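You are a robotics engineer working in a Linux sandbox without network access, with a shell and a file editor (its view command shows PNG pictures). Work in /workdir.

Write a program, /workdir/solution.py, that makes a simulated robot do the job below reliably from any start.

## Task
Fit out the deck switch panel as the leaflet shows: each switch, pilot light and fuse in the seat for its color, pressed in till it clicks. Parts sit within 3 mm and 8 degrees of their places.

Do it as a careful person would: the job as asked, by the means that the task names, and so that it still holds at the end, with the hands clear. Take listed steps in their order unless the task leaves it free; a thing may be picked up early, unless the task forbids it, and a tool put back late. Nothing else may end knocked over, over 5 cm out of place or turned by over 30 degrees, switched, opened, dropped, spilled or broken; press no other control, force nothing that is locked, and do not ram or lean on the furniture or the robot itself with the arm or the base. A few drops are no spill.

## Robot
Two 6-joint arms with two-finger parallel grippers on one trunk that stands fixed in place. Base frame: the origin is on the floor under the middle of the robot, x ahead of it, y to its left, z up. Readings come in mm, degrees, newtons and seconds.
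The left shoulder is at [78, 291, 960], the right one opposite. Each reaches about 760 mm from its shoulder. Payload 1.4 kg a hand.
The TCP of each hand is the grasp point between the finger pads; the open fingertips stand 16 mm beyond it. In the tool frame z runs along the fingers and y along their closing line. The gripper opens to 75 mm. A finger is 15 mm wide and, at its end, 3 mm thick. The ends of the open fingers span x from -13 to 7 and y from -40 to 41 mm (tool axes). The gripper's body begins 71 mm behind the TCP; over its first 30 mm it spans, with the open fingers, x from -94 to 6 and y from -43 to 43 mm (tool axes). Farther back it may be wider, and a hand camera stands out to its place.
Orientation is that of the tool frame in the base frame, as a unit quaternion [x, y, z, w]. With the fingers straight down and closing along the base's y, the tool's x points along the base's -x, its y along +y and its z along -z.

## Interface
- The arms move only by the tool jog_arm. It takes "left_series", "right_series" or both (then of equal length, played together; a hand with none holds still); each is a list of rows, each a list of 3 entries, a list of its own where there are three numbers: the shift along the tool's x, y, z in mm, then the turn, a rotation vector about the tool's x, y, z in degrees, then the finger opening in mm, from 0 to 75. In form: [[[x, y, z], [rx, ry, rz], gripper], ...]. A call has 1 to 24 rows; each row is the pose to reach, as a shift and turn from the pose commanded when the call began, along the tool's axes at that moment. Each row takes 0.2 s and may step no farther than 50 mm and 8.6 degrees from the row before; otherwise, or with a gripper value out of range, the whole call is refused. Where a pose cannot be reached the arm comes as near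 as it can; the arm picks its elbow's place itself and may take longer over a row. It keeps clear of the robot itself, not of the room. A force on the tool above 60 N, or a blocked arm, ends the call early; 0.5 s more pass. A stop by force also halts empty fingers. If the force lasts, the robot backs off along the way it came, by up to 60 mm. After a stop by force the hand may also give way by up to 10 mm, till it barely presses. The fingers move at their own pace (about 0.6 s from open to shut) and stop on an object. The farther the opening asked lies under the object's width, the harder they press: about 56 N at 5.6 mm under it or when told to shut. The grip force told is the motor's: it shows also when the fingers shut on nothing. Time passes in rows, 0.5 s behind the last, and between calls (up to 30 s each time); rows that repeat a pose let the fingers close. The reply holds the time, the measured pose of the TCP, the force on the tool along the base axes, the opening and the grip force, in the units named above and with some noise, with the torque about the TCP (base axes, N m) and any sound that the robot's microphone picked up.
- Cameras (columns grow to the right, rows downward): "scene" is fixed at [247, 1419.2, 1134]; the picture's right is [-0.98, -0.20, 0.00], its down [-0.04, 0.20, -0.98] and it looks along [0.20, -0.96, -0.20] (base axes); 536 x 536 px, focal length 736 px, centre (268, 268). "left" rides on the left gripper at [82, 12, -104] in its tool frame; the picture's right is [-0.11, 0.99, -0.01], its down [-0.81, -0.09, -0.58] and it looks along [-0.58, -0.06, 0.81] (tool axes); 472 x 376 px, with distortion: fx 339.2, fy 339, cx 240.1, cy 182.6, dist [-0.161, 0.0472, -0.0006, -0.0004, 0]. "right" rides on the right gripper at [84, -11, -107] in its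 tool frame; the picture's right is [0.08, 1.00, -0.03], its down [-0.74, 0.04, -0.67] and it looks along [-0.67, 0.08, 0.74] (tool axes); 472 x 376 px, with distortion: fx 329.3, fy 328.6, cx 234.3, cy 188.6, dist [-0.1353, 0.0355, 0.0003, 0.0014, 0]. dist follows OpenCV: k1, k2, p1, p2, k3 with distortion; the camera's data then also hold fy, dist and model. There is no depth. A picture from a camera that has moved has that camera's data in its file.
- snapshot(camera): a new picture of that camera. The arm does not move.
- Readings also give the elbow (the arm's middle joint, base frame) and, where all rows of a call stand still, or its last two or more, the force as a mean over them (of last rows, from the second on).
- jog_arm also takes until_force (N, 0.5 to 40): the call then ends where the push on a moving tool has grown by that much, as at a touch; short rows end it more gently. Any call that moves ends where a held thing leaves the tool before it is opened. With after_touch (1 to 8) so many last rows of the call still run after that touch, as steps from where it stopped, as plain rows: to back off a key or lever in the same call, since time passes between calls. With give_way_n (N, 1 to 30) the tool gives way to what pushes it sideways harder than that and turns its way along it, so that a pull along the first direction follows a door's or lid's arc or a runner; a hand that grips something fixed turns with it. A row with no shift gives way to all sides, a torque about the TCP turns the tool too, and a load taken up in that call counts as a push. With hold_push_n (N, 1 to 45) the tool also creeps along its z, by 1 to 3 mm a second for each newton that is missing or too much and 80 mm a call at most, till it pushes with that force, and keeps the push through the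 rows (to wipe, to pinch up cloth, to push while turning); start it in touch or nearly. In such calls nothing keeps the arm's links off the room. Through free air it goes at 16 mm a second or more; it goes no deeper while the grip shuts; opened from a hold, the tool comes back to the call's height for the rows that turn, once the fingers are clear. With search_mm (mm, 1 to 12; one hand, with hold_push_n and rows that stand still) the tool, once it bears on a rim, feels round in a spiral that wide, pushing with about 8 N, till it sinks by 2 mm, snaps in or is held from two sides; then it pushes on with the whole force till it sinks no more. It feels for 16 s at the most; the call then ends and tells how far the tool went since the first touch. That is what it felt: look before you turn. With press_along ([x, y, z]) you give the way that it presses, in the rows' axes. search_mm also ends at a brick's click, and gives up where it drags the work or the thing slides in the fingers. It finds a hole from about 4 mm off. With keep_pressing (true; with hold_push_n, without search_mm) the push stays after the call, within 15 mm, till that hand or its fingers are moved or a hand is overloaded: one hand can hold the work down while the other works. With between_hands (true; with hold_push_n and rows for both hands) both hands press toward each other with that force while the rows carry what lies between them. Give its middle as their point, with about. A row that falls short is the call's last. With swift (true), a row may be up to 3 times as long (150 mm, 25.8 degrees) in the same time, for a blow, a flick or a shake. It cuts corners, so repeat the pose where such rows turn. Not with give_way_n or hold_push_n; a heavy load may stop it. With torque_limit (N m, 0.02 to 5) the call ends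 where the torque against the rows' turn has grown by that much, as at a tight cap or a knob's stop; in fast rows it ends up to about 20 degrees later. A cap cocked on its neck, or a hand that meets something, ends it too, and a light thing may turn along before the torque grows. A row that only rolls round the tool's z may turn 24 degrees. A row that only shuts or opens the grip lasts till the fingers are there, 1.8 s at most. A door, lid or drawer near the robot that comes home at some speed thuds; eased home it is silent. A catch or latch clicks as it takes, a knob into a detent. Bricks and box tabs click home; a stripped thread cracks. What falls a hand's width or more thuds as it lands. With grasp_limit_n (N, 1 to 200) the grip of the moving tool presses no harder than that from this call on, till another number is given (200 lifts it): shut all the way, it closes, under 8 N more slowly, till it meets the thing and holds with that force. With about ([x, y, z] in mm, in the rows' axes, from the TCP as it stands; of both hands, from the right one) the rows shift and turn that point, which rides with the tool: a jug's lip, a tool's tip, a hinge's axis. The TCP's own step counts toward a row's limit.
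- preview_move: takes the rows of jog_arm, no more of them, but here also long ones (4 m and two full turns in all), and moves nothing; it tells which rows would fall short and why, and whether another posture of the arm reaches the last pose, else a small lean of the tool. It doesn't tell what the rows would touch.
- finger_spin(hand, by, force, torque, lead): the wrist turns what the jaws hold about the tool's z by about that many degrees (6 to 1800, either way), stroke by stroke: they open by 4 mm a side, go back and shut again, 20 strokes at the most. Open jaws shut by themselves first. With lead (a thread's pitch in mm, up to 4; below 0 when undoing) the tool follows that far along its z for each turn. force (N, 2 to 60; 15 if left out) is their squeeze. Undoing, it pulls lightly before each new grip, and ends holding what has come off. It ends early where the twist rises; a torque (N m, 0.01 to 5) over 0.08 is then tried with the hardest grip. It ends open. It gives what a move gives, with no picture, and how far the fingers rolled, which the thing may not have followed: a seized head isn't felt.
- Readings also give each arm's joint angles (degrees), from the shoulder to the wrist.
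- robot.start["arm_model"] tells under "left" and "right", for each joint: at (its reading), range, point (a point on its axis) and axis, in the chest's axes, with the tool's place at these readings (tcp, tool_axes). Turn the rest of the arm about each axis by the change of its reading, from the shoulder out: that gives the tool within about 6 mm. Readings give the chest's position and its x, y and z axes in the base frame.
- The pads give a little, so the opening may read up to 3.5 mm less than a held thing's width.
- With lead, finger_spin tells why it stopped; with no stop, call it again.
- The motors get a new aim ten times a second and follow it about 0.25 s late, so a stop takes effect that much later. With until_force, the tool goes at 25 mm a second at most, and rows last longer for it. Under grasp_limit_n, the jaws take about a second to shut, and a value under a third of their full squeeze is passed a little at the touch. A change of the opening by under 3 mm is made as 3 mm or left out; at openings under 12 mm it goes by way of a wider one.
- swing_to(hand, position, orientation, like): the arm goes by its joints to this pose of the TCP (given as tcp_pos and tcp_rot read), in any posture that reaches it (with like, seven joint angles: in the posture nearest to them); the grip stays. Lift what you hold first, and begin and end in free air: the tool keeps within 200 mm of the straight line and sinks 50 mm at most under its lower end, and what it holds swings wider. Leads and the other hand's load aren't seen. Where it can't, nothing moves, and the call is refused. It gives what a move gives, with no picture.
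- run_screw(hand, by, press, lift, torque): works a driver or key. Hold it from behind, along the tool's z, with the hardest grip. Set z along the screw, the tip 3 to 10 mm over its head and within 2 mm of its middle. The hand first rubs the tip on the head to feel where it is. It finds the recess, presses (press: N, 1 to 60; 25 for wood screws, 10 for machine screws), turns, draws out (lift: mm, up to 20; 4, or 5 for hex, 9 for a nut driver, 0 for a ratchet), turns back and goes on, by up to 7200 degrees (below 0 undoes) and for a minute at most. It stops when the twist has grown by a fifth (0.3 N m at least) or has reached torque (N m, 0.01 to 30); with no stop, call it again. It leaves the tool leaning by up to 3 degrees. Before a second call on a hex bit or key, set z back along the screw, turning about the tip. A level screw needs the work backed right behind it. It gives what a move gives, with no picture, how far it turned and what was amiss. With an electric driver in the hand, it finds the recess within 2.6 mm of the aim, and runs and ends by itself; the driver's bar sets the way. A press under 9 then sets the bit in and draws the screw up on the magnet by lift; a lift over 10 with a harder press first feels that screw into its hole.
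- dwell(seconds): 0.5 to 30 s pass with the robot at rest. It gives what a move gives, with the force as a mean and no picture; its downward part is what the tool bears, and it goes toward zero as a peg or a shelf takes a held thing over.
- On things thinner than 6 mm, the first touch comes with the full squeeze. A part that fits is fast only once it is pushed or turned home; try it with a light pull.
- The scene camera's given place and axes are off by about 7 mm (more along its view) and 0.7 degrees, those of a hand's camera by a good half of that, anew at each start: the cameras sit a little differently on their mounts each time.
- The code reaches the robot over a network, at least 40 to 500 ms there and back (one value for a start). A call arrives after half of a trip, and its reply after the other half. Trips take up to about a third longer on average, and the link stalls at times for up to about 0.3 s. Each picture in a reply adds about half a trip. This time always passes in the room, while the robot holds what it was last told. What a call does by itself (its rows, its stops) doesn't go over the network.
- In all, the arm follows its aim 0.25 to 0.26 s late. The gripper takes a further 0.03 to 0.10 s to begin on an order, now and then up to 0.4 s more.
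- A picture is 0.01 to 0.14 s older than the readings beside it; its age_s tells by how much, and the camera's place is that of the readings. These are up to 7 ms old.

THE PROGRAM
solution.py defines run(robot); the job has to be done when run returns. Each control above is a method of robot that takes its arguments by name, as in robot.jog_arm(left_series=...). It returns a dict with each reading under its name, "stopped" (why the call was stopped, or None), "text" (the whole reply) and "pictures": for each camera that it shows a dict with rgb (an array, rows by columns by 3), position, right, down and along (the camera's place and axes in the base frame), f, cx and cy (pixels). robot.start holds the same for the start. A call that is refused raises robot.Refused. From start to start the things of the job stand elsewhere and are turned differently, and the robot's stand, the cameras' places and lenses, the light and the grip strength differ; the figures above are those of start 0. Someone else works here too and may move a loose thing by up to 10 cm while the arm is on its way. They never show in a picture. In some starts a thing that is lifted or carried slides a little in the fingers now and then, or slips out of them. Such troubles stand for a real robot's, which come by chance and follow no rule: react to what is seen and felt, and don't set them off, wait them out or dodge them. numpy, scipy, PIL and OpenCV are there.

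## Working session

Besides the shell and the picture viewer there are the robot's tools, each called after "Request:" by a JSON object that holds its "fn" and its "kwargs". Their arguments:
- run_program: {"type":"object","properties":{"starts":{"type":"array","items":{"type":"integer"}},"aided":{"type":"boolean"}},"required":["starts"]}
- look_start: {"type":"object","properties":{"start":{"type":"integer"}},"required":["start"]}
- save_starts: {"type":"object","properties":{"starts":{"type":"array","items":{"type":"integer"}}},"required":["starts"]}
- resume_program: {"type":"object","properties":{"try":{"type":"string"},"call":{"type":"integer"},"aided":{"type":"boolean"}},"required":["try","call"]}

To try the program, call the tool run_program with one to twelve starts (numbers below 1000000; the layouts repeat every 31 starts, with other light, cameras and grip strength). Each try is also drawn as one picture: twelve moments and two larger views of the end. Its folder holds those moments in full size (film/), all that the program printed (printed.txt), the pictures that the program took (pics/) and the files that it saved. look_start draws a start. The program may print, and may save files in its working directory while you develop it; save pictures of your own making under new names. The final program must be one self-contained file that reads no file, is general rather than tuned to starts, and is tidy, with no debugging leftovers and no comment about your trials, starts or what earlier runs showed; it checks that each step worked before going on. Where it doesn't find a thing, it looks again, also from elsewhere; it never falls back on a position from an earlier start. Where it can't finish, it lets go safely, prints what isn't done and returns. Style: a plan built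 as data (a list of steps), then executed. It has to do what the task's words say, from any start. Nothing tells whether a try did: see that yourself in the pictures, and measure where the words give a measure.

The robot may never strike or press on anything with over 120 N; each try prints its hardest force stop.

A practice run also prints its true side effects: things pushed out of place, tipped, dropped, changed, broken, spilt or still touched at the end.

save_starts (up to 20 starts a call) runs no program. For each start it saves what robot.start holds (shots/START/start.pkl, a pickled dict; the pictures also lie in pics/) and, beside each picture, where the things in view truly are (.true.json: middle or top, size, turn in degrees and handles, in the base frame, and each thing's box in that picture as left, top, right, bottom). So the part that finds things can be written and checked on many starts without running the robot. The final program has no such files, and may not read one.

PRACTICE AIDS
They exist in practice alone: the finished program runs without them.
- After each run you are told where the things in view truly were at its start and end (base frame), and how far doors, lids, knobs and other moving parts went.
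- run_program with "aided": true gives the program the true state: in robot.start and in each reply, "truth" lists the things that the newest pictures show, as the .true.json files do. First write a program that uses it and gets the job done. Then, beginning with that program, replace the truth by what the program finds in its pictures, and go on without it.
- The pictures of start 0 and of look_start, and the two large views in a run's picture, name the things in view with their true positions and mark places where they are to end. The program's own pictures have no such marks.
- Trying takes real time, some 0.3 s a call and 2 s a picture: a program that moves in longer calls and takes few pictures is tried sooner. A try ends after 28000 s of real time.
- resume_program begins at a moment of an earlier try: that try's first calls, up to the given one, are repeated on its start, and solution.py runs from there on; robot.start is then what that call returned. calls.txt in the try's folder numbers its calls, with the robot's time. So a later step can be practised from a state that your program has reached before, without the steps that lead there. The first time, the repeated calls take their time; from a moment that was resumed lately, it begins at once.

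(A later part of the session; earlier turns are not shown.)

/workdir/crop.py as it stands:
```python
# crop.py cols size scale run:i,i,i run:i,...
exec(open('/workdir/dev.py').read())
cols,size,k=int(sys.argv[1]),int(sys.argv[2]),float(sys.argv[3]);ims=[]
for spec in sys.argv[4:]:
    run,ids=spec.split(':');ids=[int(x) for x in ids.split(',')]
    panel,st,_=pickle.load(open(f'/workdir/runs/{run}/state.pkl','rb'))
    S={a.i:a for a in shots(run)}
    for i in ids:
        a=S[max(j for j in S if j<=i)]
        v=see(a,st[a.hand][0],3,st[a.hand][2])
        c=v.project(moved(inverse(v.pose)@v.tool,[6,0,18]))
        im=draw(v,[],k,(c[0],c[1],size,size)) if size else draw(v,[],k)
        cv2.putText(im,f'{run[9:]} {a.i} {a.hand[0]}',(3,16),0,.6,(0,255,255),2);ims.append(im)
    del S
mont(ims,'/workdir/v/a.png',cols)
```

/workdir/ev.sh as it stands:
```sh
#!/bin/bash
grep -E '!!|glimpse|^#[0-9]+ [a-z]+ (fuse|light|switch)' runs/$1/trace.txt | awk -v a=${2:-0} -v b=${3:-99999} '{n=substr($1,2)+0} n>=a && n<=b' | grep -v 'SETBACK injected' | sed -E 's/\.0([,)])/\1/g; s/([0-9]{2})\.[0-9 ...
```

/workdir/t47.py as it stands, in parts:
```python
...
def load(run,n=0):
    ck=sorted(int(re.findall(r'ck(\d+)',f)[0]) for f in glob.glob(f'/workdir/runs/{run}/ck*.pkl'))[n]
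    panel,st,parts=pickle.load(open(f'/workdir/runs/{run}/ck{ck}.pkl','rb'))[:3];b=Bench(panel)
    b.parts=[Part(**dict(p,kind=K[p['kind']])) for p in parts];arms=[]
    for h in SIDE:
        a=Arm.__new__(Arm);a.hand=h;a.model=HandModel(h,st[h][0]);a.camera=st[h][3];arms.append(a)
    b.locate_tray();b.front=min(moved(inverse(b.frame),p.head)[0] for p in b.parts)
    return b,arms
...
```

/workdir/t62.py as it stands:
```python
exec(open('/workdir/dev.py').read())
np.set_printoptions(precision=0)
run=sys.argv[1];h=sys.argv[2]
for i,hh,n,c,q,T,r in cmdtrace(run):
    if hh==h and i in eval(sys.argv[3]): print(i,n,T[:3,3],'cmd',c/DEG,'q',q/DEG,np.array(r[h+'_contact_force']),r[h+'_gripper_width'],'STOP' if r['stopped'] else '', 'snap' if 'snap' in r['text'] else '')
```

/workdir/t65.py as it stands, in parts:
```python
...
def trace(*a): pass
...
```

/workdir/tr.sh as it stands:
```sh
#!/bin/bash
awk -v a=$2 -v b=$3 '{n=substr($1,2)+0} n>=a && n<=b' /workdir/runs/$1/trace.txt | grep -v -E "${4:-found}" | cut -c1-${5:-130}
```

Request:
{"fn": "run_program", "kwargs": {"starts": [125,126,127,128,129,130,132,136,144,145,146,147]}}

```text
start 125: the program ran to its end; ended at 1993 s after 940 calls; force stops 0; side effects: none; picture: runs/035_start125/film.png
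truly, at the start (base frame, mm): rocker switch middle [558.0, 408.0, 764.0], turned 82.0 degrees; pilot light middle [426.0, -321.0, 766.0], turned -133.0 degrees; fuse middle [575.0, -155.0, 770.0], turned -81.0 degrees; rocker switch middle [400.0, 300.0, 764.0], turned -93.0 degrees; pilot light middle [477.0, -313.0, 766.0], turned -121.0 degrees; fuse middle [586.0, -224.0, 770.0], turned 99.0 degrees; rocker switch middle [491.0, 363.0, 764.0], turned 95.0 degrees; pilot light middle [455.0, -174.0, 766.0], turned -21.0 degrees; fuse middle [535.0, -232.0, 770.0], turned 99.0 degrees; rocker switch middle [338.0, 310.0, 764.0], turned -51.0 degrees; pilot light middle [415.0, -252.0, 766.0], turned 140.0 degrees; fuse middle [546.0, -302.0, 770.0], turned -81.0 degrees; rocker switch middle [361.0, 202.0, 764.0], turned -114.0 degrees; pilot light middle [404.0, -182.0, 766.0], turned 34.0 degrees; fuse middle [597.0, -294.0, 770.0], turned -81.0 degrees; rocker switch middle [382.0, 461.0, 764.0], turned -108.0 degrees
truly, at the end (base frame, mm): rocker switch middle [504.0, 126.0, 789.0], turned 89.0 degrees; pilot light middle [547.0, 82.0, 791.0], turned -78.0 degrees; fuse middle [585.0, 169.0, 799.0], turned -90.0 degrees; rocker switch middle [505.0, 170.0, 789.0], turned -90.0 degrees; pilot light middle [546.0, -7.0, 791.0], turned -102.0 degrees; fuse middle [585.0, 125.0, 799.0], turned 90.0 degrees; rocker switch middle [503.0, -6.0, 789.0], turned 89.0 degrees; pilot light middle [548.0, 170.0, 791.0], turned 9.0 degrees; fuse middle [585.0, 81.0, 799.0], turned 90.0 degrees; rocker switch middle [504.0, 38.0, 789.0], turned -90.0 degrees; pilot light middle [547.0, 38.0, 791.0], turned 145.0 degrees; fuse middle [584.0, 37.0, 800.0], turned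 -90.0 degrees; rocker switch middle [504.0, 82.0, 789.0], turned -90.0 degrees; pilot light middle [547.0, 126.0, 791.0], turned 81.0 degrees; fuse middle [584.0, -51.0, 799.0], turned -90.0 degrees; rocker switch middle [503.0, -50.0, 789.0], turned -90.0 degrees
real 1894 s cpu 57

start 126: the program ran to its end; ended at 1795 s after 982 calls; force stops 0; side effects: none; picture: runs/035_start126/film.png
truly, at the start (base frame, mm): rocker switch middle [415.0, 288.0, 762.0], turned -64.0 degrees; pilot light middle [456.0, -217.0, 764.0], turned 17.0 degrees; fuse middle [574.0, -133.0, 768.0], turned 96.0 degrees; rocker switch middle [340.0, 400.0, 762.0], turned 132.0 degrees; pilot light middle [402.0, -223.0, 764.0], turned -10.0 degrees; fuse middle [521.0, -138.0, 768.0], turned -84.0 degrees; rocker switch middle [499.0, 516.0, 762.0], turned 62.0 degrees; pilot light middle [410.0, -295.0, 764.0], turned -64.0 degrees; fuse middle [588.0, -277.0, 768.0], turned 96.0 degrees; rocker switch middle [444.0, 453.0, 762.0], turned -106.0 degrees; pilot light middle [395.0, -150.0, 764.0], turned -97.0 degrees; fuse middle [528.0, -210.0, 768.0], turned 96.0 degrees; rocker switch middle [553.0, 434.0, 762.0], turned -75.0 degrees; pilot light middle [463.0, -290.0, 764.0], turned -125.0 degrees; fuse middle [581.0, -205.0, 768.0], turned -84.0 degrees; rocker switch middle [487.0, 291.0, 762.0], turned -116.0 degrees
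truly, at the end (base frame, mm): rocker switch middle [514.0, 213.0, 788.0], turned -85.0 degrees; pilot light middle [558.0, 217.0, 790.0], turned 69.0 degrees; fuse middle [597.0, 219.0, 799.0], turned 95.0 degrees; rocker switch middle [518.0, 167.0, 788.0], turned 95.0 degrees; pilot light middle [562.0, 171.0, 790.0], turned 41.0 degrees; fuse middle [601.0, 174.0, 799.0], turned -85.0 degrees; rocker switch middle [529.0, 31.0, 788.0], turned 95.0 degrees; pilot light middle [566.0, 126.0, 790.0], turned -28.0 degrees; fuse middle [605.0, 129.0, 799.0], turned 95.0 degrees; rocker switch middle [533.0, -14.0, 788.0], turned -85.0 degrees; pilot light middle [570.0, 80.0, 790.0], turned -53.0 degrees; fuse middle [608.0, 83.0, 799.0], turned 95.0 degrees; rocker switch middle [522.0, 122.0, 788.0], turned -85.0 degrees; pilot light middle [573.0, 35.0, 790.0], turned -88.0 degrees; fuse middle [616.0, -7.0, 799.0], turned -85.0 degrees; rocker switch middle [525.0, 77.0, 788.0], turned -85.0 degrees
real 1758 s cpu 67

start 127: the program ran to its end; ended at 1870 s after 925 calls; force stops 1, the hardest at 60 N; side effects: none; picture: runs/035_start127/film.png
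truly, at the start (base frame, mm): rocker switch middle [644.0, 423.0, 759.0], turned -89.0 degrees; pilot light middle [352.0, -343.0, 761.0], turned 148.0 degrees; fuse middle [558.0, -290.0, 766.0], turned 82.0 degrees; rocker switch middle [603.0, 349.0, 759.0], turned 76.0 degrees; pilot light middle [421.0, -271.0, 761.0], turned 171.0 degrees; fuse middle [569.0, -211.0, 766.0], turned 86.0 degrees; rocker switch middle [368.0, 316.0, 759.0], turned -135.0 degrees; pilot light middle [373.0, -184.0, 761.0], turned -83.0 degrees; fuse middle [511.0, -203.0, 766.0], turned 81.0 degrees; rocker switch middle [518.0, 467.0, 759.0], turned 69.0 degrees; pilot light middle [362.0, -263.0, 761.0], turned 67.0 degrees; fuse middle [489.0, -361.0, 766.0], turned 82.0 degrees; rocker switch middle [365.0, 248.0, 759.0], turned -99.0 degrees; pilot light middle [410.0, -351.0, 761.0], turned -139.0 degrees; fuse middle [500.0, -282.0, 766.0], turned 82.0 degrees; rocker switch middle [501.0, 322.0, 759.0], turned -108.0 degrees
truly, at the end (base frame, mm): pilot light middle [566.0, 87.0, 789.0], turned 163.0 degrees; fuse middle [614.0, 186.0, 799.0], turned 87.0 degrees; fuse middle [611.0, 135.0, 799.0], turned 87.0 degrees; rocker switch middle [512.0, -10.0, 788.0], turned -92.0 degrees; fuse middle [609.0, 86.0, 799.0], turned 87.0 degrees; rocker switch middle [509.0, -61.0, 788.0], turned 88.0 degrees; pilot light middle [563.0, 37.0, 789.0], turned 92.0 degrees; fuse middle [606.0, 35.0, 799.0], turned 87.0 degrees; rocker switch middle [517.0, 90.0, 788.0], turned -93.0 degrees; pilot light middle [561.0, -13.0, 789.0], turned -101.0 degrees; fuse middle [604.0, -15.0, 799.0], turned 87.0 degrees; rocker switch middle [514.0, 40.0, 788.0], turned -92.0 degrees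; pilot light middle [558.0, -63.0, 789.0], turned -51.0 degrees; fuse middle [601.0, -65.0, 799.0], turned 87.0 degrees; parts block middle [461.0, -277.0, 751.0], turned -98.0 degrees
real 1731 s cpu 56

start 128: the program ran to its end; ended at 2177 s after 1081 calls; force stops 1, the hardest at 60 N; side effects: none; picture: runs/035_start128/film.png
truly, at the start (base frame, mm): rocker switch middle [669.0, 288.0, 760.0], turned 76.0 degrees; pilot light middle [450.0, -181.0, 763.0], turned -13.0 degrees; fuse middle [572.0, -247.0, 767.0], turned -115.0 degrees; rocker switch middle [412.0, 264.0, 760.0], turned -145.0 degrees; pilot light middle [374.0, -321.0, 763.0], turned 10.0 degrees; fuse middle [585.0, -345.0, 767.0], turned 61.0 degrees; rocker switch middle [456.0, 387.0, 760.0], turned 66.0 degrees; pilot light middle [464.0, -279.0, 763.0], turned 61.0 degrees; fuse middle [623.0, -275.0, 767.0], turned 65.0 degrees; rocker switch middle [475.0, 446.0, 760.0], turned 94.0 degrees; pilot light middle [412.0, -251.0, 763.0], turned -114.0 degrees; fuse middle [495.0, -387.0, 767.0], turned -119.0 degrees; rocker switch middle [622.0, 362.0, 760.0], turned 74.0 degrees; pilot light middle [502.0, -209.0, 763.0], turned 38.0 degrees; fuse middle [534.0, -317.0, 767.0], turned 65.0 degrees; rocker switch middle [599.0, 469.0, 760.0], turned -81.0 degrees
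truly, at the end (base frame, mm): rocker switch middle [541.0, 117.0, 789.0], turned 85.0 degrees; pilot light middle [593.0, 163.0, 791.0], turned 12.0 degrees; fuse middle [636.0, 159.0, 801.0], turned -95.0 degrees; rocker switch middle [545.0, 167.0, 789.0], turned -95.0 degrees; pilot light middle [577.0, -36.0, 791.0], turned 27.0 degrees; fuse middle [632.0, 110.0, 801.0], turned 85.0 degrees; rocker switch middle [536.0, 68.0, 789.0], turned 85.0 degrees; pilot light middle [585.0, 63.0, 791.0], turned 68.0 degrees; fuse middle [627.0, 60.0, 801.0], turned 85.0 degrees; rocker switch middle [532.0, 18.0, 789.0], turned 85.0 degrees; pilot light middle [581.0, 14.0, 791.0], turned -91.0 degrees; fuse middle [623.0, 11.0, 802.0], turned -95.0 degrees; rocker switch middle [528.0, -32.0, 789.0], turned 85.0 degrees; pilot light middle [589.0, 113.0, 791.0], turned 53.0 degrees; fuse middle [615.0, -90.0, 801.0], turned 85.0 degrees; rocker switch middle [524.0, -82.0, 789.0], turned -95.0 degrees
real 2025 s cpu 154

start 129: the program ran to its end; ended at 1779 s after 860 calls; force stops 1, the hardest at 60 N; side effects: none; picture: runs/035_start129/film.png
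truly, at the start (base frame, mm): rocker switch middle [335.0, 312.0, 760.0], turned 57.0 degrees; pilot light middle [423.0, -326.0, 762.0], turned -153.0 degrees; fuse middle [539.0, -176.0, 766.0], turned -60.0 degrees; rocker switch middle [353.0, 151.0, 760.0], turned 80.0 degrees; pilot light middle [387.0, -264.0, 762.0], turned 177.0 degrees; fuse middle [611.0, -299.0, 766.0], turned 120.0 degrees; rocker switch middle [497.0, 363.0, 760.0], turned -115.0 degrees; pilot light middle [432.0, -238.0, 762.0], turned 0.0 degrees; fuse middle [530.0, -264.0, 766.0], turned -60.0 degrees; rocker switch middle [584.0, 391.0, 760.0], turned -68.0 degrees; pilot light middle [504.0, -361.0, 762.0], turned -34.0 degrees; fuse middle [566.0, -325.0, 766.0], turned 120.0 degrees; rocker switch middle [606.0, 305.0, 760.0], turned -95.0 degrees; pilot light middle [468.0, -299.0, 762.0], turned -17.0 degrees; fuse middle [494.0, -202.0, 766.0], turned 120.0 degrees; rocker switch middle [596.0, 468.0, 760.0], turned -117.0 degrees
truly, at the end (base frame, mm): rocker switch middle [507.0, 124.0, 786.0], turned 90.0 degrees; pilot light middle [551.0, 79.0, 787.0], turned -99.0 degrees; fuse middle [589.0, 168.0, 796.0], turned -90.0 degrees; rocker switch middle [507.0, 168.0, 786.0], turned 90.0 degrees; pilot light middle [551.0, 123.0, 787.0], turned -149.0 degrees; fuse middle [589.0, 123.0, 796.0], turned 90.0 degrees; rocker switch middle [507.0, 79.0, 786.0], turned -90.0 degrees; pilot light middle [551.0, 168.0, 787.0], turned 34.0 degrees; fuse middle [589.0, 79.0, 796.0], turned -90.0 degrees; rocker switch middle [507.0, 34.0, 786.0], turned -90.0 degrees; pilot light middle [550.0, -56.0, 787.0], turned 6.0 degrees; fuse middle [589.0, 34.0, 796.0], turned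 90.0 degrees; rocker switch middle [507.0, -11.0, 786.0], turned -90.0 degrees; pilot light middle [551.0, -11.0, 787.0], turned 14.0 degrees; fuse middle [589.0, -11.0, 796.0], turned 90.0 degrees; rocker switch middle [507.0, -55.0, 786.0], turned -90.0 degrees
real 1611 s cpu 55

start 130: the program ran to its end; ended at 1569 s after 870 calls; force stops 2, the hardest at 60 N; side effects: none; picture: runs/035_start130/film.png
truly, at the start (base frame, mm): rocker switch middle [430.0, 489.0, 755.0], turned 75.0 degrees; pilot light middle [407.0, -265.0, 757.0], turned 1.0 degrees; fuse middle [572.0, -169.0, 761.0], turned 100.0 degrees; rocker switch middle [349.0, 457.0, 755.0], turned -93.0 degrees; pilot light middle [469.0, -328.0, 757.0], turned 52.0 degrees; fuse middle [582.0, -240.0, 761.0], turned 98.0 degrees; rocker switch middle [526.0, 389.0, 755.0], turned 88.0 degrees; pilot light middle [459.0, -257.0, 757.0], turned 180.0 degrees; fuse middle [540.0, -318.0, 761.0], turned 98.0 degrees; rocker switch middle [423.0, 417.0, 755.0], turned -73.0 degrees; pilot light middle [448.0, -186.0, 757.0], turned -70.0 degrees; fuse middle [530.0, -247.0, 761.0], turned 98.0 degrees; rocker switch middle [518.0, 333.0, 755.0], turned -94.0 degrees; pilot light middle [417.0, -336.0, 757.0], turned -167.0 degrees; fuse middle [519.0, -176.0, 761.0], turned 98.0 degrees; rocker switch middle [452.0, 326.0, 755.0], turned -140.0 degrees
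truly, at the end (base frame, mm): rocker switch middle [499.0, 167.0, 781.0], turned 92.0 degrees; pilot light middle [542.0, 213.0, 782.0], turned 37.0 degrees; rocker switch middle [498.0, 212.0, 781.0], turned -88.0 degrees; pilot light middle [547.0, 34.0, 782.0], turned 95.0 degrees; fuse middle [582.0, 170.0, 791.0], turned 92.0 degrees; rocker switch middle [503.0, 32.0, 781.0], turned 92.0 degrees; pilot light middle [545.0, 124.0, 782.0], turned -134.0 degrees; fuse middle [583.0, 125.0, 791.0], turned 92.0 degrees; rocker switch middle [502.0, 77.0, 781.0], turned -88.0 degrees; pilot light middle [548.0, -11.0, 782.0], turned -51.0 degrees; fuse middle [584.0, 80.0, 791.0], turned 92.0 degrees; rocker switch middle [501.0, 122.0, 781.0], turned -88.0 degrees; pilot light middle [543.0, 169.0, 782.0], turned -131.0 degrees; fuse middle [585.0, 35.0, 791.0], turned 92.0 degrees; rocker switch middle [504.0, -12.0, 781.0], turned -88.0 degrees; pilot light middle [546.0, 79.0, 782.0], turned -94.0 degrees
real 1477 s cpu 58

start 132: the program ran to its end; ended at 1665 s after 970 calls; force stops 3, the hardest at 60 N; side effects: none; picture: runs/035_start132/film.png
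truly, at the start (base frame, mm): rocker switch middle [497.0, 521.0, 751.0], turned 62.0 degrees; pilot light middle [493.0, -173.0, 753.0], turned 32.0 degrees; fuse middle [700.0, -278.0, 757.0], turned 106.0 degrees; rocker switch middle [403.0, 482.0, 751.0], turned -80.0 degrees; pilot light middle [524.0, -316.0, 753.0], turned 81.0 degrees; fuse middle [632.0, -218.0, 757.0], turned -82.0 degrees; rocker switch middle [483.0, 318.0, 751.0], turned 127.0 degrees; pilot light middle [561.0, -233.0, 753.0], turned -163.0 degrees; fuse middle [670.0, -135.0, 757.0], turned 102.0 degrees; rocker switch middle [348.0, 269.0, 751.0], turned -71.0 degrees; pilot light middle [508.0, -245.0, 753.0], turned 68.0 degrees; fuse middle [685.0, -207.0, 757.0], turned -78.0 degrees; rocker switch middle [336.0, 210.0, 751.0], turned -77.0 degrees; pilot light middle [545.0, -162.0, 753.0], turned 67.0 degrees; fuse middle [617.0, -146.0, 757.0], turned -81.0 degrees; rocker switch middle [528.0, 465.0, 751.0], turned -105.0 degrees
truly, at the end (base frame, mm): rocker switch middle [513.0, 179.0, 777.0], turned 94.0 degrees; pilot light middle [554.0, 228.0, 779.0], turned 56.0 degrees; fuse middle [593.0, 231.0, 788.0], turned 94.0 degrees; rocker switch middle [510.0, 225.0, 777.0], turned -86.0 degrees; pilot light middle [567.0, 45.0, 779.0], turned 115.0 degrees; fuse middle [597.0, 185.0, 788.0], turned -86.0 degrees; rocker switch middle [522.0, 42.0, 777.0], turned 94.0 degrees; pilot light middle [561.0, 137.0, 779.0], turned -144.0 degrees; fuse middle [600.0, 140.0, 788.0], turned 94.0 degrees; rocker switch middle [519.0, 88.0, 777.0], turned -86.0 degrees; pilot light middle [564.0, 91.0, 779.0], turned 111.0 degrees; fuse middle [603.0, 94.0, 788.0], turned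 -86.0 degrees; rocker switch middle [516.0, 133.0, 777.0], turned -86.0 degrees; pilot light middle [558.0, 182.0, 779.0], turned 110.0 degrees; fuse middle [606.0, 47.0, 788.0], turned -86.0 degrees; rocker switch middle [525.0, -4.0, 777.0], turned -86.0 degrees
real 1541 s cpu 57

start 136: the program ran to its end; ended at 1972 s after 954 calls; force stops 0; side effects: none; picture: runs/035_start136/film.png
truly, at the start (base frame, mm): rocker switch middle [532.0, 456.0, 761.0], turned -44.0 degrees; pilot light middle [520.0, -205.0, 763.0], turned 133.0 degrees; fuse middle [601.0, -210.0, 768.0], turned 86.0 degrees; rocker switch middle [423.0, 502.0, 761.0], turned -73.0 degrees; pilot light middle [467.0, -119.0, 763.0], turned -168.0 degrees; fuse middle [666.0, -134.0, 768.0], turned -94.0 degrees; rocker switch middle [460.0, 364.0, 761.0], turned -121.0 degrees; pilot light middle [526.0, -124.0, 763.0], turned 146.0 degrees; fuse middle [655.0, -296.0, 768.0], turned -94.0 degrees; rocker switch middle [328.0, 336.0, 761.0], turned -75.0 degrees; pilot light middle [515.0, -285.0, 763.0], turned -73.0 degrees; fuse middle [607.0, -130.0, 768.0], turned -94.0 degrees; rocker switch middle [390.0, 217.0, 761.0], turned -43.0 degrees; pilot light middle [461.0, -200.0, 763.0], turned -133.0 degrees; fuse middle [661.0, -215.0, 768.0], turned 86.0 degrees; rocker switch middle [603.0, 482.0, 761.0], turned -88.0 degrees
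truly, at the end (base frame, mm): rocker switch middle [494.0, 197.0, 790.0], turned -83.0 degrees; pilot light middle [549.0, 153.0, 792.0], turned 164.0 degrees; fuse middle [581.0, 259.0, 802.0], turned 97.0 degrees; rocker switch middle [488.0, 248.0, 790.0], turned -83.0 degrees; pilot light middle [543.0, 203.0, 792.0], turned -131.0 degrees; fuse middle [587.0, 208.0, 803.0], turned -83.0 degrees; rocker switch middle [500.0, 147.0, 790.0], turned -83.0 degrees; pilot light middle [538.0, 254.0, 792.0], turned -178.0 degrees; fuse middle [593.0, 158.0, 802.0], turned -83.0 degrees; rocker switch middle [506.0, 97.0, 790.0], turned -83.0 degrees; pilot light middle [567.0, 2.0, 792.0], turned -35.0 degrees; fuse middle [598.0, 108.0, 802.0], turned -83.0 degrees; rocker switch middle [512.0, 46.0, 790.0], turned -83.0 degrees; pilot light middle [561.0, 52.0, 792.0], turned -101.0 degrees; fuse middle [610.0, 7.0, 802.0], turned 97.0 degrees; rocker switch middle [518.0, -4.0, 790.0], turned -83.0 degrees
real 1791 s cpu 56

start 144: the program ran to its end; ended at 1533 s after 905 calls; force stops 2, the hardest at 60 N; side effects: none; picture: runs/035_start144/film.png
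truly, at the start (base frame, mm): rocker switch middle [386.0, 331.0, 764.0], turned -82.0 degrees; pilot light middle [465.0, -282.0, 766.0], turned -165.0 degrees; fuse middle [538.0, -281.0, 771.0], turned 91.0 degrees; rocker switch middle [519.0, 520.0, 764.0], turned -100.0 degrees; pilot light middle [409.0, -210.0, 766.0], turned 171.0 degrees; fuse middle [536.0, -207.0, 771.0], turned -89.0 degrees; rocker switch middle [594.0, 443.0, 764.0], turned -59.0 degrees; pilot light middle [408.0, -137.0, 766.0], turned 63.0 degrees; fuse middle [588.0, -133.0, 771.0], turned -89.0 degrees; rocker switch middle [566.0, 377.0, 764.0], turned 84.0 degrees; pilot light middle [461.0, -136.0, 766.0], turned 119.0 degrees; fuse middle [534.0, -134.0, 771.0], turned 88.0 degrees; rocker switch middle [436.0, 493.0, 764.0], turned -140.0 degrees; pilot light middle [411.0, -284.0, 766.0], turned 115.0 degrees; fuse middle [590.0, -206.0, 771.0], turned -89.0 degrees; rocker switch middle [479.0, 400.0, 764.0], turned 106.0 degrees
truly, at the end (base frame, mm): pilot light middle [565.0, 135.0, 792.0], turned -107.0 degrees; fuse middle [600.0, 228.0, 801.0], turned 93.0 degrees; rocker switch middle [518.0, 178.0, 791.0], turned -87.0 degrees; pilot light middle [563.0, 180.0, 792.0], turned -140.0 degrees; fuse middle [602.0, 182.0, 801.0], turned -87.0 degrees; rocker switch middle [520.0, 133.0, 791.0], turned -87.0 degrees; pilot light middle [561.0, 226.0, 792.0], turned 87.0 degrees; fuse middle [604.0, 137.0, 801.0], turned -87.0 degrees; rocker switch middle [526.0, -5.0, 791.0], turned 93.0 degrees; pilot light middle [567.0, 89.0, 792.0], turned 139.0 degrees; fuse middle [606.0, 91.0, 801.0], turned 93.0 degrees; rocker switch middle [524.0, 41.0, 791.0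], turned 93.0 degrees; pilot light middle [569.0, 43.0, 792.0], turned 155.0 degrees; fuse middle [610.0, -1.0, 801.0], turned -87.0 degrees; rocker switch middle [522.0, 87.0, 791.0], turned 93.0 degrees; pilot light middle [571.0, -3.0, 792.0], turned -133.0 degrees
real 1431 s cpu 56

start 145: the program ran to its end; ended at 3209 s after 1354 calls; force stops 0; side effects: sp lamp4 on the floor; picture: runs/035_start145/film.png
truly, at the start (base frame, mm): rocker switch middle [478.0, 243.0, 764.0], turned 89.0 degrees; pilot light middle [395.0, -366.0, 766.0], turned 155.0 degrees; fuse middle [586.0, -382.0, 771.0], turned -95.0 degrees; rocker switch middle [580.0, 395.0, 764.0], turned 114.0 degrees; pilot light middle [452.0, -371.0, 766.0], turned -119.0 degrees; fuse middle [529.0, -377.0, 771.0], turned 85.0 degrees; rocker switch middle [574.0, 275.0, 764.0], turned -84.0 degrees; pilot light middle [465.0, -216.0, 766.0], turned -36.0 degrees; fuse middle [535.0, -300.0, 771.0], turned 85.0 degrees; rocker switch middle [651.0, 331.0, 764.0], turned 81.0 degrees; pilot light middle [401.0, -289.0, 766.0], turned 70.0 degrees; fuse middle [542.0, -223.0, 771.0], turned 85.0 degrees; rocker switch middle [463.0, 315.0, 764.0], turned -89.0 degrees; pilot light middle [458.0, -294.0, 766.0], turned -172.0 degrees; fuse middle [592.0, -305.0, 771.0], turned 85.0 degrees; rocker switch middle [388.0, 349.0, 764.0], turned 114.0 degrees
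truly, at the end (base frame, mm): rocker switch middle [523.0, 157.0, 792.0], turned 85.0 degrees; pilot light middle [561.0, 56.0, 794.0], turned -141.0 degrees; fuse middle [612.0, 148.0, 803.0], turned -95.0 degrees; rocker switch middle [518.0, 108.0, 792.0], turned 85.0 degrees; pilot light middle [566.0, 104.0, 794.0], turned -69.0 degrees; fuse middle [607.0, 100.0, 803.0], turned 85.0 degrees; rocker switch middle [504.0, -37.0, 792.0], turned -96.0 degrees; pilot light middle [570.0, 152.0, 794.0], turned -8.0 degrees; fuse middle [602.0, 52.0, 803.0], turned 85.0 degrees; rocker switch middle [500.0, -85.0, 792.0], turned 85.0 degrees; pilot light middle [556.0, 7.0, 794.0], turned 86.0 degrees; fuse middle [598.0, 3.0, 803.0], turned 85.0 degrees; rocker switch middle [514.0, 60.0, 792.0], turned -95.0 degrees; fuse middle [593.0, -45.0, 803.0], turned 85.0 degrees; rocker switch middle [509.0, 12.0, 792.0], turned 84.0 degrees; pilot light middle [547.0, -90.0, 794.0], turned -112.0 degrees
not done: yellow light in seat 5
real 3313 s cpu 530

start 146: the program ran to its end; ended at 1743 s after 915 calls; force stops 0; side effects: none; picture: runs/035_start146/film.png
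truly, at the start (base frame, mm): rocker switch middle [349.0, 197.0, 754.0], turned 97.0 degrees; pilot light middle [443.0, -253.0, 756.0], turned 88.0 degrees; fuse middle [630.0, -260.0, 760.0], turned 92.0 degrees; rocker switch middle [343.0, 389.0, 754.0], turned -108.0 degrees; pilot light middle [440.0, -328.0, 756.0], turned -122.0 degrees; fuse middle [632.0, -184.0, 760.0], turned 88.0 degrees; rocker switch middle [571.0, 373.0, 754.0], turned 82.0 degrees; pilot light middle [446.0, -177.0, 756.0], turned 30.0 degrees; fuse middle [571.0, -333.0, 760.0], turned 84.0 degrees; rocker switch middle [642.0, 475.0, 754.0], turned -87.0 degrees; pilot light middle [496.0, -330.0, 756.0], turned -82.0 degrees; fuse middle [627.0, -335.0, 760.0], turned 88.0 degrees; rocker switch middle [336.0, 260.0, 754.0], turned -80.0 degrees; pilot light middle [501.0, -179.0, 756.0], turned -80.0 degrees; fuse middle [577.0, -182.0, 760.0], turned 88.0 degrees; rocker switch middle [482.0, 351.0, 754.0], turned -46.0 degrees
truly, at the end (base frame, mm): rocker switch middle [499.0, 178.0, 781.0], turned 90.0 degrees; pilot light middle [546.0, 84.0, 783.0], turned 109.0 degrees; fuse middle [586.0, 179.0, 792.0], turned 90.0 degrees; rocker switch middle [499.0, 131.0, 781.0], turned -90.0 degrees; pilot light middle [547.0, -11.0, 783.0], turned -83.0 degrees; fuse middle [586.0, 131.0, 792.0], turned 90.0 degrees; rocker switch middle [500.0, -11.0, 781.0], turned 90.0 degrees; pilot light middle [545.0, 178.0, 783.0], turned 66.0 degrees; fuse middle [586.0, 84.0, 792.0], turned 90.0 degrees; rocker switch middle [501.0, -59.0, 781.0], turned -90.0 degrees; pilot light middle [546.0, 36.0, 783.0], turned -36.0 degrees; fuse middle [587.0, 37.0, 792.0], turned 90.0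 degrees; rocker switch middle [500.0, 83.0, 781.0], turned -90.0 degrees; pilot light middle [546.0, 131.0, 783.0], turned -60.0 degrees; fuse middle [587.0, -58.0, 792.0], turned 90.0 degrees; rocker switch middle [500.0, 36.0, 781.0], turned -90.0 degrees
real 1633 s cpu 57

start 147: the program ran to its end; ended at 1791 s after 876 calls; force stops 0; side effects: none; picture: runs/035_start147/film.png
truly, at the start (base frame, mm): rocker switch middle [530.0, 443.0, 759.0], turned 89.0 degrees; pilot light middle [445.0, -366.0, 761.0], turned 59.0 degrees; fuse middle [536.0, -192.0, 765.0], turned 103.0 degrees; rocker switch middle [530.0, 368.0, 759.0], turned -68.0 degrees; pilot light middle [411.0, -222.0, 761.0], turned 92.0 degrees; fuse middle [483.0, -204.0, 765.0], turned 100.0 degrees; rocker switch middle [651.0, 333.0, 759.0], turned 76.0 degrees; pilot light middle [375.0, -307.0, 761.0], turned -89.0 degrees; fuse middle [500.0, -277.0, 765.0], turned 103.0 degrees; rocker switch middle [460.0, 234.0, 759.0], turned -105.0 degrees; pilot light middle [392.0, -379.0, 761.0], turned 135.0 degrees; fuse middle [553.0, -264.0, 765.0], turned 103.0 degrees; rocker switch middle [678.0, 252.0, 759.0], turned -106.0 degrees; pilot light middle [358.0, -235.0, 761.0], turned 163.0 degrees; fuse middle [518.0, -349.0, 765.0], turned -77.0 degrees; rocker switch middle [442.0, 361.0, 759.0], turned -104.0 degrees
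truly, at the end (base frame, mm): rocker switch middle [525.0, 117.0, 786.0], turned 86.0 degrees; pilot light middle [567.0, 68.0, 787.0], turned 115.0 degrees; fuse middle [613.0, 158.0, 797.0], turned 86.0 degrees; rocker switch middle [528.0, 164.0, 786.0], turned -94.0 degrees; pilot light middle [561.0, -25.0, 787.0], turned 102.0 degrees; fuse middle [610.0, 112.0, 797.0], turned 86.0 degrees; rocker switch middle [522.0, 71.0, 786.0], turned 86.0 degrees; pilot light middle [573.0, 161.0, 787.0], turned -46.0 degrees; fuse middle [607.0, 66.0, 797.0], turned 86.0 degrees; rocker switch middle [519.0, 24.0, 786.0], turned -94.0 degrees; pilot light middle [564.0, 21.0, 787.0], turned 167.0 degrees; fuse middle [604.0, 18.0, 797.0], turned 86.0 degrees; rocker switch middle [516.0, -22.0, 786.0], turned -94.0 degrees; pilot light middle [570.0, 114.0, 787.0], turned -156.0 degrees; fuse middle [601.0, -27.0, 797.0], turned -94.0 degrees; rocker switch middle [513.0, -69.0, 786.0], turned -94.0 degrees
real 1662 s cpu 59
```

```bash
cd /workdir && rm -rf src_035 && cp -r src src_035; cat > evs.sh <<'E'
#!/bin/bash
for r in runs/$1*; do echo "== ${r:14}: $(grep -E '!!' $r/trace.txt | grep -v 'SETBACK stopped' | sed -E 's/; the commanded.*//; s/ +!! / /; s/jog_arm stopped in row [0-9]+ //; s/: the force.*/60N/; s/jog_arm None.*\(row [0-9]+:([^;]*);.*/\1/; s/SETBACK //' | cut -c1-${2:-50} | head -${3:-12} | tr '\n' '|')"; done
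E
chmod +x evs.sh; ./evs.sh 035; ./ev.sh 035_start145 | grep -E "light|glimpse" | head -24
```

```text
== 125: #363 RIM|
== 126: #658 RIM|#673 RIM|#683 RIM|#691 RIM|#749 the part is not where it was|
== 127: #276 (left hand)60N|
== 128: #575 (right hand)60N|#698 (right hand): the arm was blocked|#713 the part is not where it was|#963 the part is not where it was|
== 129: #198 (left hand)60N|
== 130: #272 (left hand)60N|#455 (right hand)60N|
== 132: #207 (left hand)60N|#284 (left hand)60N|#397 RIM|#496 (right hand)60N|
== 136: 
== 144: #196 (left hand)60N|#262 RIM|#281 (left hand)60N|
== 145: #548 (right hand): the held thing left the tool|#549 swing_to None ['heard: thud, thud']|#746 the arm cannot press so hard in this posture|#1121 NO ROUTE yellow light 5 []|#1154 NO ROUTE yellow light 5 []|#1154 NO ROUTE yellow light 5 []|
== 146: 
== 147: 
#473 green light 1 [ 463 -216 768] l w15 lean42 seat1 c7
#518 yellow light 2 [ 457 -292 769] r w15 lean42 seat2 c8
#609 glimpse yellow [277 -1.5 752] 1.23 2 [(0.57,301,4,749,-89,-0,1,F),(0.56,290,-7,751,-85,0,-5,F)]
#629 glimpse yellow [ 456 -149 798] 1.33 3 [(0.68,464,-115,751,1,4,-86,F),(0.67,461,-120,750,-3,-1,-87,F)]
#636 glimpse yellow [496 -90 798] 1.22 3 [(0.67,486,-72,794,-83,-1,7,F),(0.65,487,-73,797,-67,1,23,F)]
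#697 yellow light 2 [ 450 -369 769] r w15 lean42 seat2 c8
#759 glimpse yellow [477 206 760] 1.29 3 [(0.57,507,175,793,-89,-1,-1,F),(0.5,497,171,800,4,-6,-83,F)]
#878 yellow light 2 [563 104 797] l w15 lean24 seat2 c5
#951 glimpse yellow [574 234 761 ] 1.21 3 [(0.29,601,202,761,-51,2,39,F),(0.28,562,213,751,-89,0,-1,F)]
#980 glimpse yellow [561 647 753] 1.2 3 [(0.68,569,669,750,-86,1,-4,F),(0.67,572,667,755,-67,-1,22,F)]
#1021 glimpse yellow [ 256 -341 750] 1.27 1 [(0.83,240,-327,765,-22,-0,68,F),(0.79,241,-327,765,-27,-3,62,F)]
#1037 green light 3 [ 393 -365 769] r w15 lean36 seat3 c6
#1080 red light 4 [ 400 -288 769 ] r w15 lean30 seat4 c5
#1121 !! NO ROUTE yellow light 5 []
#1121 red light 6 [ 405 -211 769] r w15 lean22 seat6 c4
#1154 !! NO ROUTE yellow light 5 []
#1154 !! NO ROUTE yellow light 5 []
```

```bash
cd /workdir; ./tr.sh 035_start145 518 552 'xxx' 230; python t62.py 035_start145 right 'range(534,556)'; python - <<'E'
import pickle
L=pickle.load(open('runs/035_start145/log.pkl','rb'))
print([i for i in range(530,580) if L[i][0]=='snapshot'])
E
```

```text
#518 yellow light 2 [ 457.  -292.5  769.7] [-0.  0. 90.] r w15 lean42 seat2 c8
#524    part 1.85 -5.2 -0.6 1.3 | 0.0 -0.0 -10.7
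#526    part 1.63 0.4 0.5 0.0 | -0.0 0.0 -0.2
#528    part 1.28 0.7 -0.1 -0.6 | -0.0 0.0 -0.8
#532    part 1.24 0.6 0.2 -0.2 | 0.0 0.0 -0.5
#532   at part 3 -1.1 -0.1 -0.0 | 0.2 -0.4 0.5
#533   shut 0.1 -0.2 0.1 | -0.1 -0.0 -0.1 13.9
#536    held 1.63 w 13.9 2.1 -0.9 -0.1 | -0.1 -0.1 -0.0
#541    held 1.23 w 13.6 2.2 1.1 -0.2 | 0.1 -0.2 -0.0
#541    panel 0.99 100 -0.0 0.1 -0.4 | -0.0 0.0 -0.0
#543    held 1.42 w 13.6 2.4 1.3 -0.4 | 0.2 -0.3 -0.0
#543    panel 0.99 120 0.2 0.1 -0.4 | -0.1 0.0 0.0
#547   hover 0 4 0.4 0.1 18.1 | 0.2 -0.2 0.1
#548 !! jog_arm stopped in row 1 (right hand): the held thing left the tool; the commanded pose is now the measured one ['heard: thud']
#549 !! swing_to None ['heard: thud, thud']
#552 !! SETBACK stopped in row 1 (right hand): the held thing left the tool; the commanded pose is now the measured one
535 11 [ 448. -292.  811.] cmd [  5.  17. 135. -14. 102.  12.] q [  5.  18. 136. -14. 102.  12.] [-0.  0. -1.] 13.9  
537 11 [ 448. -292.  875.] cmd [  5.   6. 129.   2. 103.  12.] q [  5.   7. 130.   2. 103.  12.] [-0.  0. -0.] 13.9  
538 24 [550.  78. 877.] cmd [38. 57. 51. 30. 91.  0.] q [38. 57. 52. 30. 92.  1.] [-4. -4. -1.] 13.6  
539 6 [555.  99. 879.] cmd [39. 64. 38. 37. 90. -1.] q [39. 63. 39. 36. 90. -1.] [-3. -3.  0.] 13.6  
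540 7 [558. 101. 854.] cmd [39. 66. 41. 32. 90. -0.] q [39. 65. 41. 32. 90. -0.] [ 1.  1. -1.] 13.6  
542 9 [557. 100. 834.] cmd [39. 66. 44. 28. 90. -0.] q [39. 66. 43. 29. 90. -1.] [-2. -2.  0.] 13.6  
544 2 [559. 102. 836.] cmd [39. 66. 44. 28. 90.  0.] q [39. 66. 44. 28. 90. -0.] [2. 2. 0.] 13.6  
545 2 [555. 100. 833.] cmd [39. 66. 44. 29. 90. -1.] q [39. 66. 44. 29. 90. -1.] [-3. -2. -0.] 13.6  
546 2 [560.  99. 835.] cmd [39. 66. 44. 28. 91. -0.] q [39. 66. 44. 29. 90. -1.] [-0.  1. -2.] 13.6  
547 2 [558. 101. 835.] cmd [39. 67. 44. 29. 90. -1.] q [39. 66. 44. 28. 90. -1.] [1. 1. 1.] 13.6  
548 12 [558. 101. 834.] cmd [39. 67. 45. 26. 90. -0.] q [39. 66. 44. 29. 90. -0.] [0. 0. 0.] 0.0 STOP 
550 5 [558. 100. 835.] cmd [39. 66. 44. 28. 90. -1.] q [39. 66. 44. 29. 90. -0.] [-2. -1. -0.] 31.9  
551 11 [558.  99. 862.] cmd [39. 64. 38. 35. 90. -1.] q [39. 65. 40. 34. 90. -1.] [ 0. -1. -1.] 31.9  
552 6 [545.  86. 877.] cmd [38. 55. 52. 29. 90. -1.] q [39. 57. 51. 30. 90. -1.] [ 3.  2. -1.] 31.9  
554 24 [ 282. -383.  951.] cmd [-16.   2. 109.  69.  91. -18.] q [-16.   2. 109.  69.  92. -18.] [-1.  0. -2.] 31.9  
555 5 [ 281. -399.  960.] cmd [-20.   2. 106.  71.  91. -20.] q [-20.   2. 107.  70.  92. -20.] [-2.  0. -1.] 31.9  
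[532, 534, 536, 541, 543, 559, 562, 565, 568, 571, 574]
```

```bash
cd /workdir && python crop.py 5 110 2.5 035_start145:532,534,536,541,543 035_start145:715,720,724,728,730
```

```text
(no output)
```

View /workdir/v/a.png

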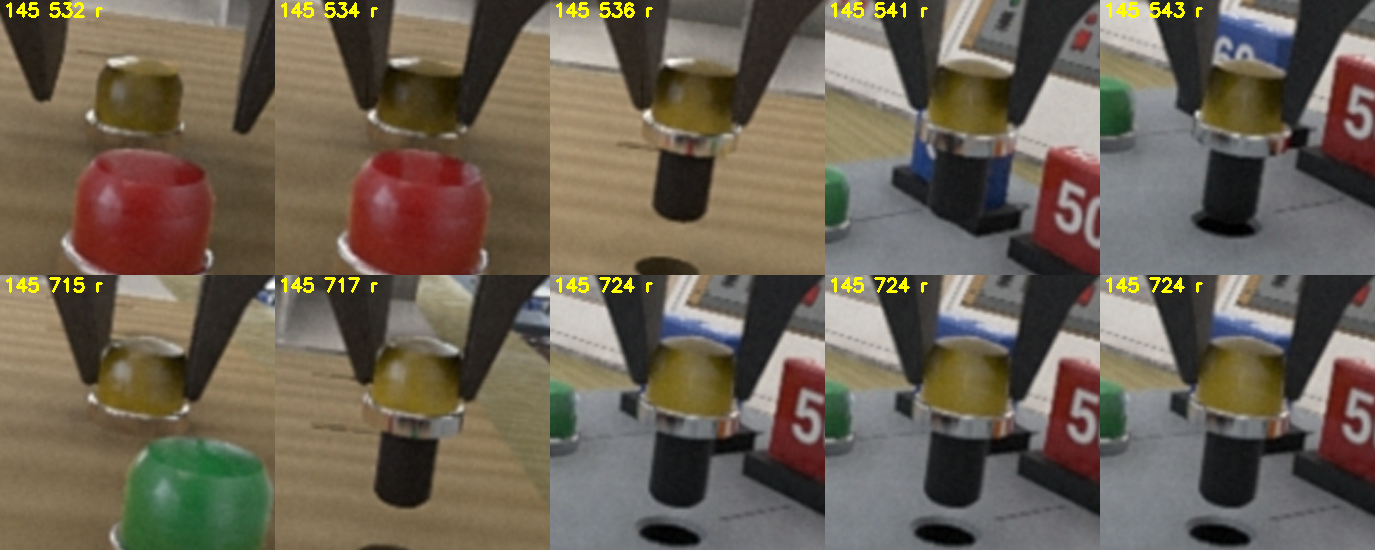

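```bash
cd /workdir && grep -E "left the tool|thud|SLID" runs/0[12]*/trace.txt runs/03[02-9]*/trace.txt runs/0[012]*/printed.txt 2>/dev/null | grep -v SETBACK | sed -E 's/; the commanded pose is now the measured one//; s/runs\///; s/\/trace.txt//' | cut -c1-150; cat > t67.py <<'E'
# per-carry: kind, lean, held offset (first), openings
import glob,re,sys,numpy as np
rows=[]
for d in sorted(sum((glob.glob('runs/%s*'%p) for p in sys.argv[1:]),[])):
    cur=None
    for l in open(d+'/trace.txt'):
        m=re.match(r'#(\d+) [a-z]+ (fuse|light|switch) \d.* ([lr]) w\d+ lean(-?\d+)',l.split('>')[0])
        if m: cur=dict(run=d[5:8]+'_'+d[14:],i=int(m[1]),kind=m[2],lean=int(m[4]),w=[],o=[]);rows.append(cur);continue
        m=re.match(r'#(\d+)\s+held (\S+) w (\S+) (\S+) (\S+) (\S+)',l)
        if m and cur: cur['w'].append(float(m[3]));cur['o'].append([float(x) for x in m.groups()[3:]])
for k in ('fuse','light','switch'):
    R=[r for r in rows if r['kind']==k and r['w']]
    print(k,len(R),'xy',np.percentile([np.hypot(*r['o'][0][:2]) for r in R],[50,90,98,100]).round(1),'z',np.percentile([r['o'][0][2] for r in R],[0,2,10,50,90,100]).round(1))
    for r in R:
        if abs(r['w'][0]-r['w'][-1])>0.15 or (k=='light' and np.hypot(*r['o'][0][:2])>2): print('  ',r['run'],r['i'],r['lean'],r['w'][:5],r['o'][0],r['o'][-1])
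E
python t67.py 030 032 035
```

```text
024_start5:#133 !! jog_arm stopped in row 8 (right hand): the held thing left the tool []
024_start5:<run_path>.Setback: stopped in row 8 (right hand): the held thing left the tool
029_start8:#756 !! jog_arm None ['heard: thud']
030_start1:#436 !! jog_arm stopped in row 8 (left hand): the held thing left the tool []
030_start3:#784 !! jog_arm stopped in row 6 (left hand): the held thing left the tool []
032_start134:#748    !! SLID 3.2 [1.28, 1.32, 1.21, 1.52, 1.23]
035_start145:#548 !! jog_arm stopped in row 1 (right hand): the held thing left the tool ['heard: thud']
035_start145:#549 !! swing_to None ['heard: thud, thud']
024_start5/printed.txt:CRASH Setback('stopped in row 8 (right hand): the held thing left the tool')
fuse 218 xy [0.8 1.6 2.1 2.8] z [-2.7 -2.1 -0.8  0.2  1.2  4.8]
   032_131 318 50 [27.6, 27.4, 27.4] [1.1, -0.2, 1.0] [1.6, -0.4, 0.9]
   032_139 160 46 [27.7, 27.7, 27.5] [-0.5, 0.6, -1.4] [-0.2, 0.7, -1.3]
   032_139 306 54 [27.7, 27.5, 27.5] [-0.5, -0.5, 0.2] [-0.7, -0.4, 0.3]
   032_140 129 34 [30.0, 29.8, 29.8] [0.6, -0.2, -0.1] [0.7, -0.2, -0.1]
   032_141 323 36 [26.5, 26.2, 26.2] [2.0, 0.1, 3.6] [2.0, 0.2, 3.6]
   032_141 370 44 [26.5, 26.2, 26.2] [1.0, 0.2, 1.1] [0.9, -0.2, 1.1]
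   035_127 363 46 [30.4, 30.0, 30.0] [0.4, -0.3, 0.3] [0.1, -0.2, 0.3]
   035_129 159 38 [27.0, 26.6, 26.6] [-1.3, 0.1, -0.1] [-1.4, 0.2, -0.1]
   035_132 368 40 [27.7, 27.5, 27.5, 27.5] [1.9, -0.3, 1.7] [2.0, -0.4, 1.7]
   035_136 311 36 [30.7, 30.5, 30.5] [0.3, 0.3, 0.4] [0.4, 0.4, 0.3]
light 146 xy [0.7 1.7 2.  2.5] z [-4.1 -1.4 -0.8  0.2  1.4  2.5]
   032_134 447 30 [13.0, 13.0, 13.0] [0.9, -1.8, 0.3] [1.9, -0.8, 0.6]
   032_137 638 50 [15.2, 15.0, 15.0] [-0.7, -0.4, 0.8] [-0.4, -0.7, 0.7]
   032_138 621 36 [16.7, 16.7, 16.5] [0.9, -0.7, 0.6] [1.1, 0.2, 0.8]
   032_140 497 52 [16.3, 15.6, 15.6] [0.1, 0.2, 0.1] [0.4, 0.0, -0.8]
   032_140 528 44 [14.6, 14.6, 14.6] [2.0, 0.1, 0.5] [1.8, 1.4, 0.4]
   032_140 566 36 [15.1, 15.1, 14.9] [0.3, 0.2, 0.2] [-0.2, 0.1, 0.5]
   032_140 603 30 [14.9, 14.6, 14.6] [1.6, 0.4, 0.5] [1.5, 0.7, 0.7]
   032_140 638 26 [14.6, 14.6, 14.6] [2.0, -0.1, -1.6] [2.0, 0.8, -1.4]
   032_141 486 50 [13.0, 12.8, 12.8] [1.5, -0.5, 2.0] [1.5, 1.2, 1.9]
   032_142 891 36 [15.2, 14.1, 14.1] [0.9, -0.5, 0.6] [1.8, 0.4, -0.7]
   032_142 935 48 [15.5, 15.5, 15.5] [2.4, -0.7, 0.6] [2.2, 1.8, 0.7]
   032_142 971 42 [15.2, 14.4, 14.4] [1.2, -0.4, 1.6] [0.9, 0.6, 1.7]
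   032_142 1074 26 [14.8, 14.4, 14.4] [-0.5, -0.2, 0.7] [-0.6, -0.3, 0.6]
   032_143 547 40 [14.3, 14.1, 14.1] [1.1, -0.2, -0.0] [0.6, 0.6, 0.3]
   035_127 475 26 [15.2, 14.8, 14.8] [0.6, -0.8, -0.0] [1.1, -0.3, -0.1]
   035_127 623 28 [14.8, 14.8, 14.8] [2.1, -0.3, 0.5] [1.9, 1.1, 0.7]
   035_128 530 46 [15.0, 14.8, 14.8] [-1.5, 1.2, -0.7] [-2.1, 0.7, -0.8]
   035_136 543 28 [16.3, 16.3, 16.1] [0.5, 0.1, 1.3] [0.4, 0.5, 1.2]
   035_136 580 46 [16.1, 16.1, 15.8] [0.6, -0.2, 1.3] [0.8, 0.3, 1.0]
   035_136 616 40 [15.1, 14.9, 14.9] [-0.1, -0.4, 0.2] [0.3, -0.4, -0.2]
   035_136 651 34 [15.8, 15.6, 15.6] [1.3, -0.3, 0.5] [1.3, 0.6, 0.5]
   035_136 685 30 [15.8, 15.6, 15.6] [-0.0, -0.3, 0.6] [-0.1, -0.3, 0.8]
   035_144 486 24 [13.6, 13.3, 13.3] [-0.9, 0.5, -0.6] [-0.9, -0.0, -0.6]
   035_145 518 42 [13.9, 13.6, 13.6] [2.1, -0.9, -0.1] [2.4, 1.3, -0.4]
   035_146 547 38 [14.0, 14.0, 13.8] [-0.4, -0.5, -1.2] [0.1, -0.4, -1.3]
   035_146 656 24 [15.1, 14.9, 14.0] [0.3, -0.2, -0.1] [0.4, -0.1, 0.0]
   035_147 500 38 [14.6, 14.4, 14.4] [0.8, -0.7, 0.2] [0.8, 0.1, 0.4]
switch 144 xy [0.6 1.2 1.8 2.3] z [-2.8 -1.  -0.5  0.2  0.7  3.2]
   032_137 923 20 [19.2, 19.0, 19.0] [0.4, -0.5, 0.4] [0.6, -0.4, 0.4]
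   032_137 958 20 [19.2, 19.0, 19.0] [0.0, -0.6, 0.3] [0.1, -0.5, 0.5]
   032_138 919 28 [20.2, 20.0, 20.0] [1.6, 0.1, 1.0] [1.6, 0.3, 1.1]
   032_141 733 18 [17.4, 17.4, 17.2] [0.4, -0.1, 0.2] [-0.1, 0.2, 1.0]
   032_141 835 24 [17.4, 17.2, 17.2] [-0.8, 0.3, 0.6] [-1.0, 0.0, 0.8]
   032_142 1143 20 [18.9, 18.5, 18.5] [0.7, 0.3, -0.3] [0.5, 0.6, -0.1]
   032_142 1182 22 [19.2, 18.9, 18.9] [0.7, 1.3, 0.7] [0.7, 0.8, 0.8]
   032_142 1276 28 [18.9, 18.5, 18.5] [0.3, 0.5, -0.5] [-0.0, 0.7, -0.4]
   035_132 786 20 [18.3, 18.1, 18.1] [0.3, -0.3, -0.2] [0.5, -0.1, -0.3]
   035_132 924 26 [18.3, 18.1, 18.1] [1.1, -0.5, 1.1] [1.2, -0.1, 1.2]
   035_136 839 20 [20.4, 20.2, 20.2] [0.5, 0.3, 0.5] [0.6, 0.3, 0.3]
   035_144 831 24 [29.4, 29.0, 29.0] [0.7, 0.6, 0.7] [0.0, -1.0, 0.6]
   035_147 839 32 [18.5, 18.3, 18.3] [0.8, 0.1, 0.1] [0.8, 0.4, 0.2]
```

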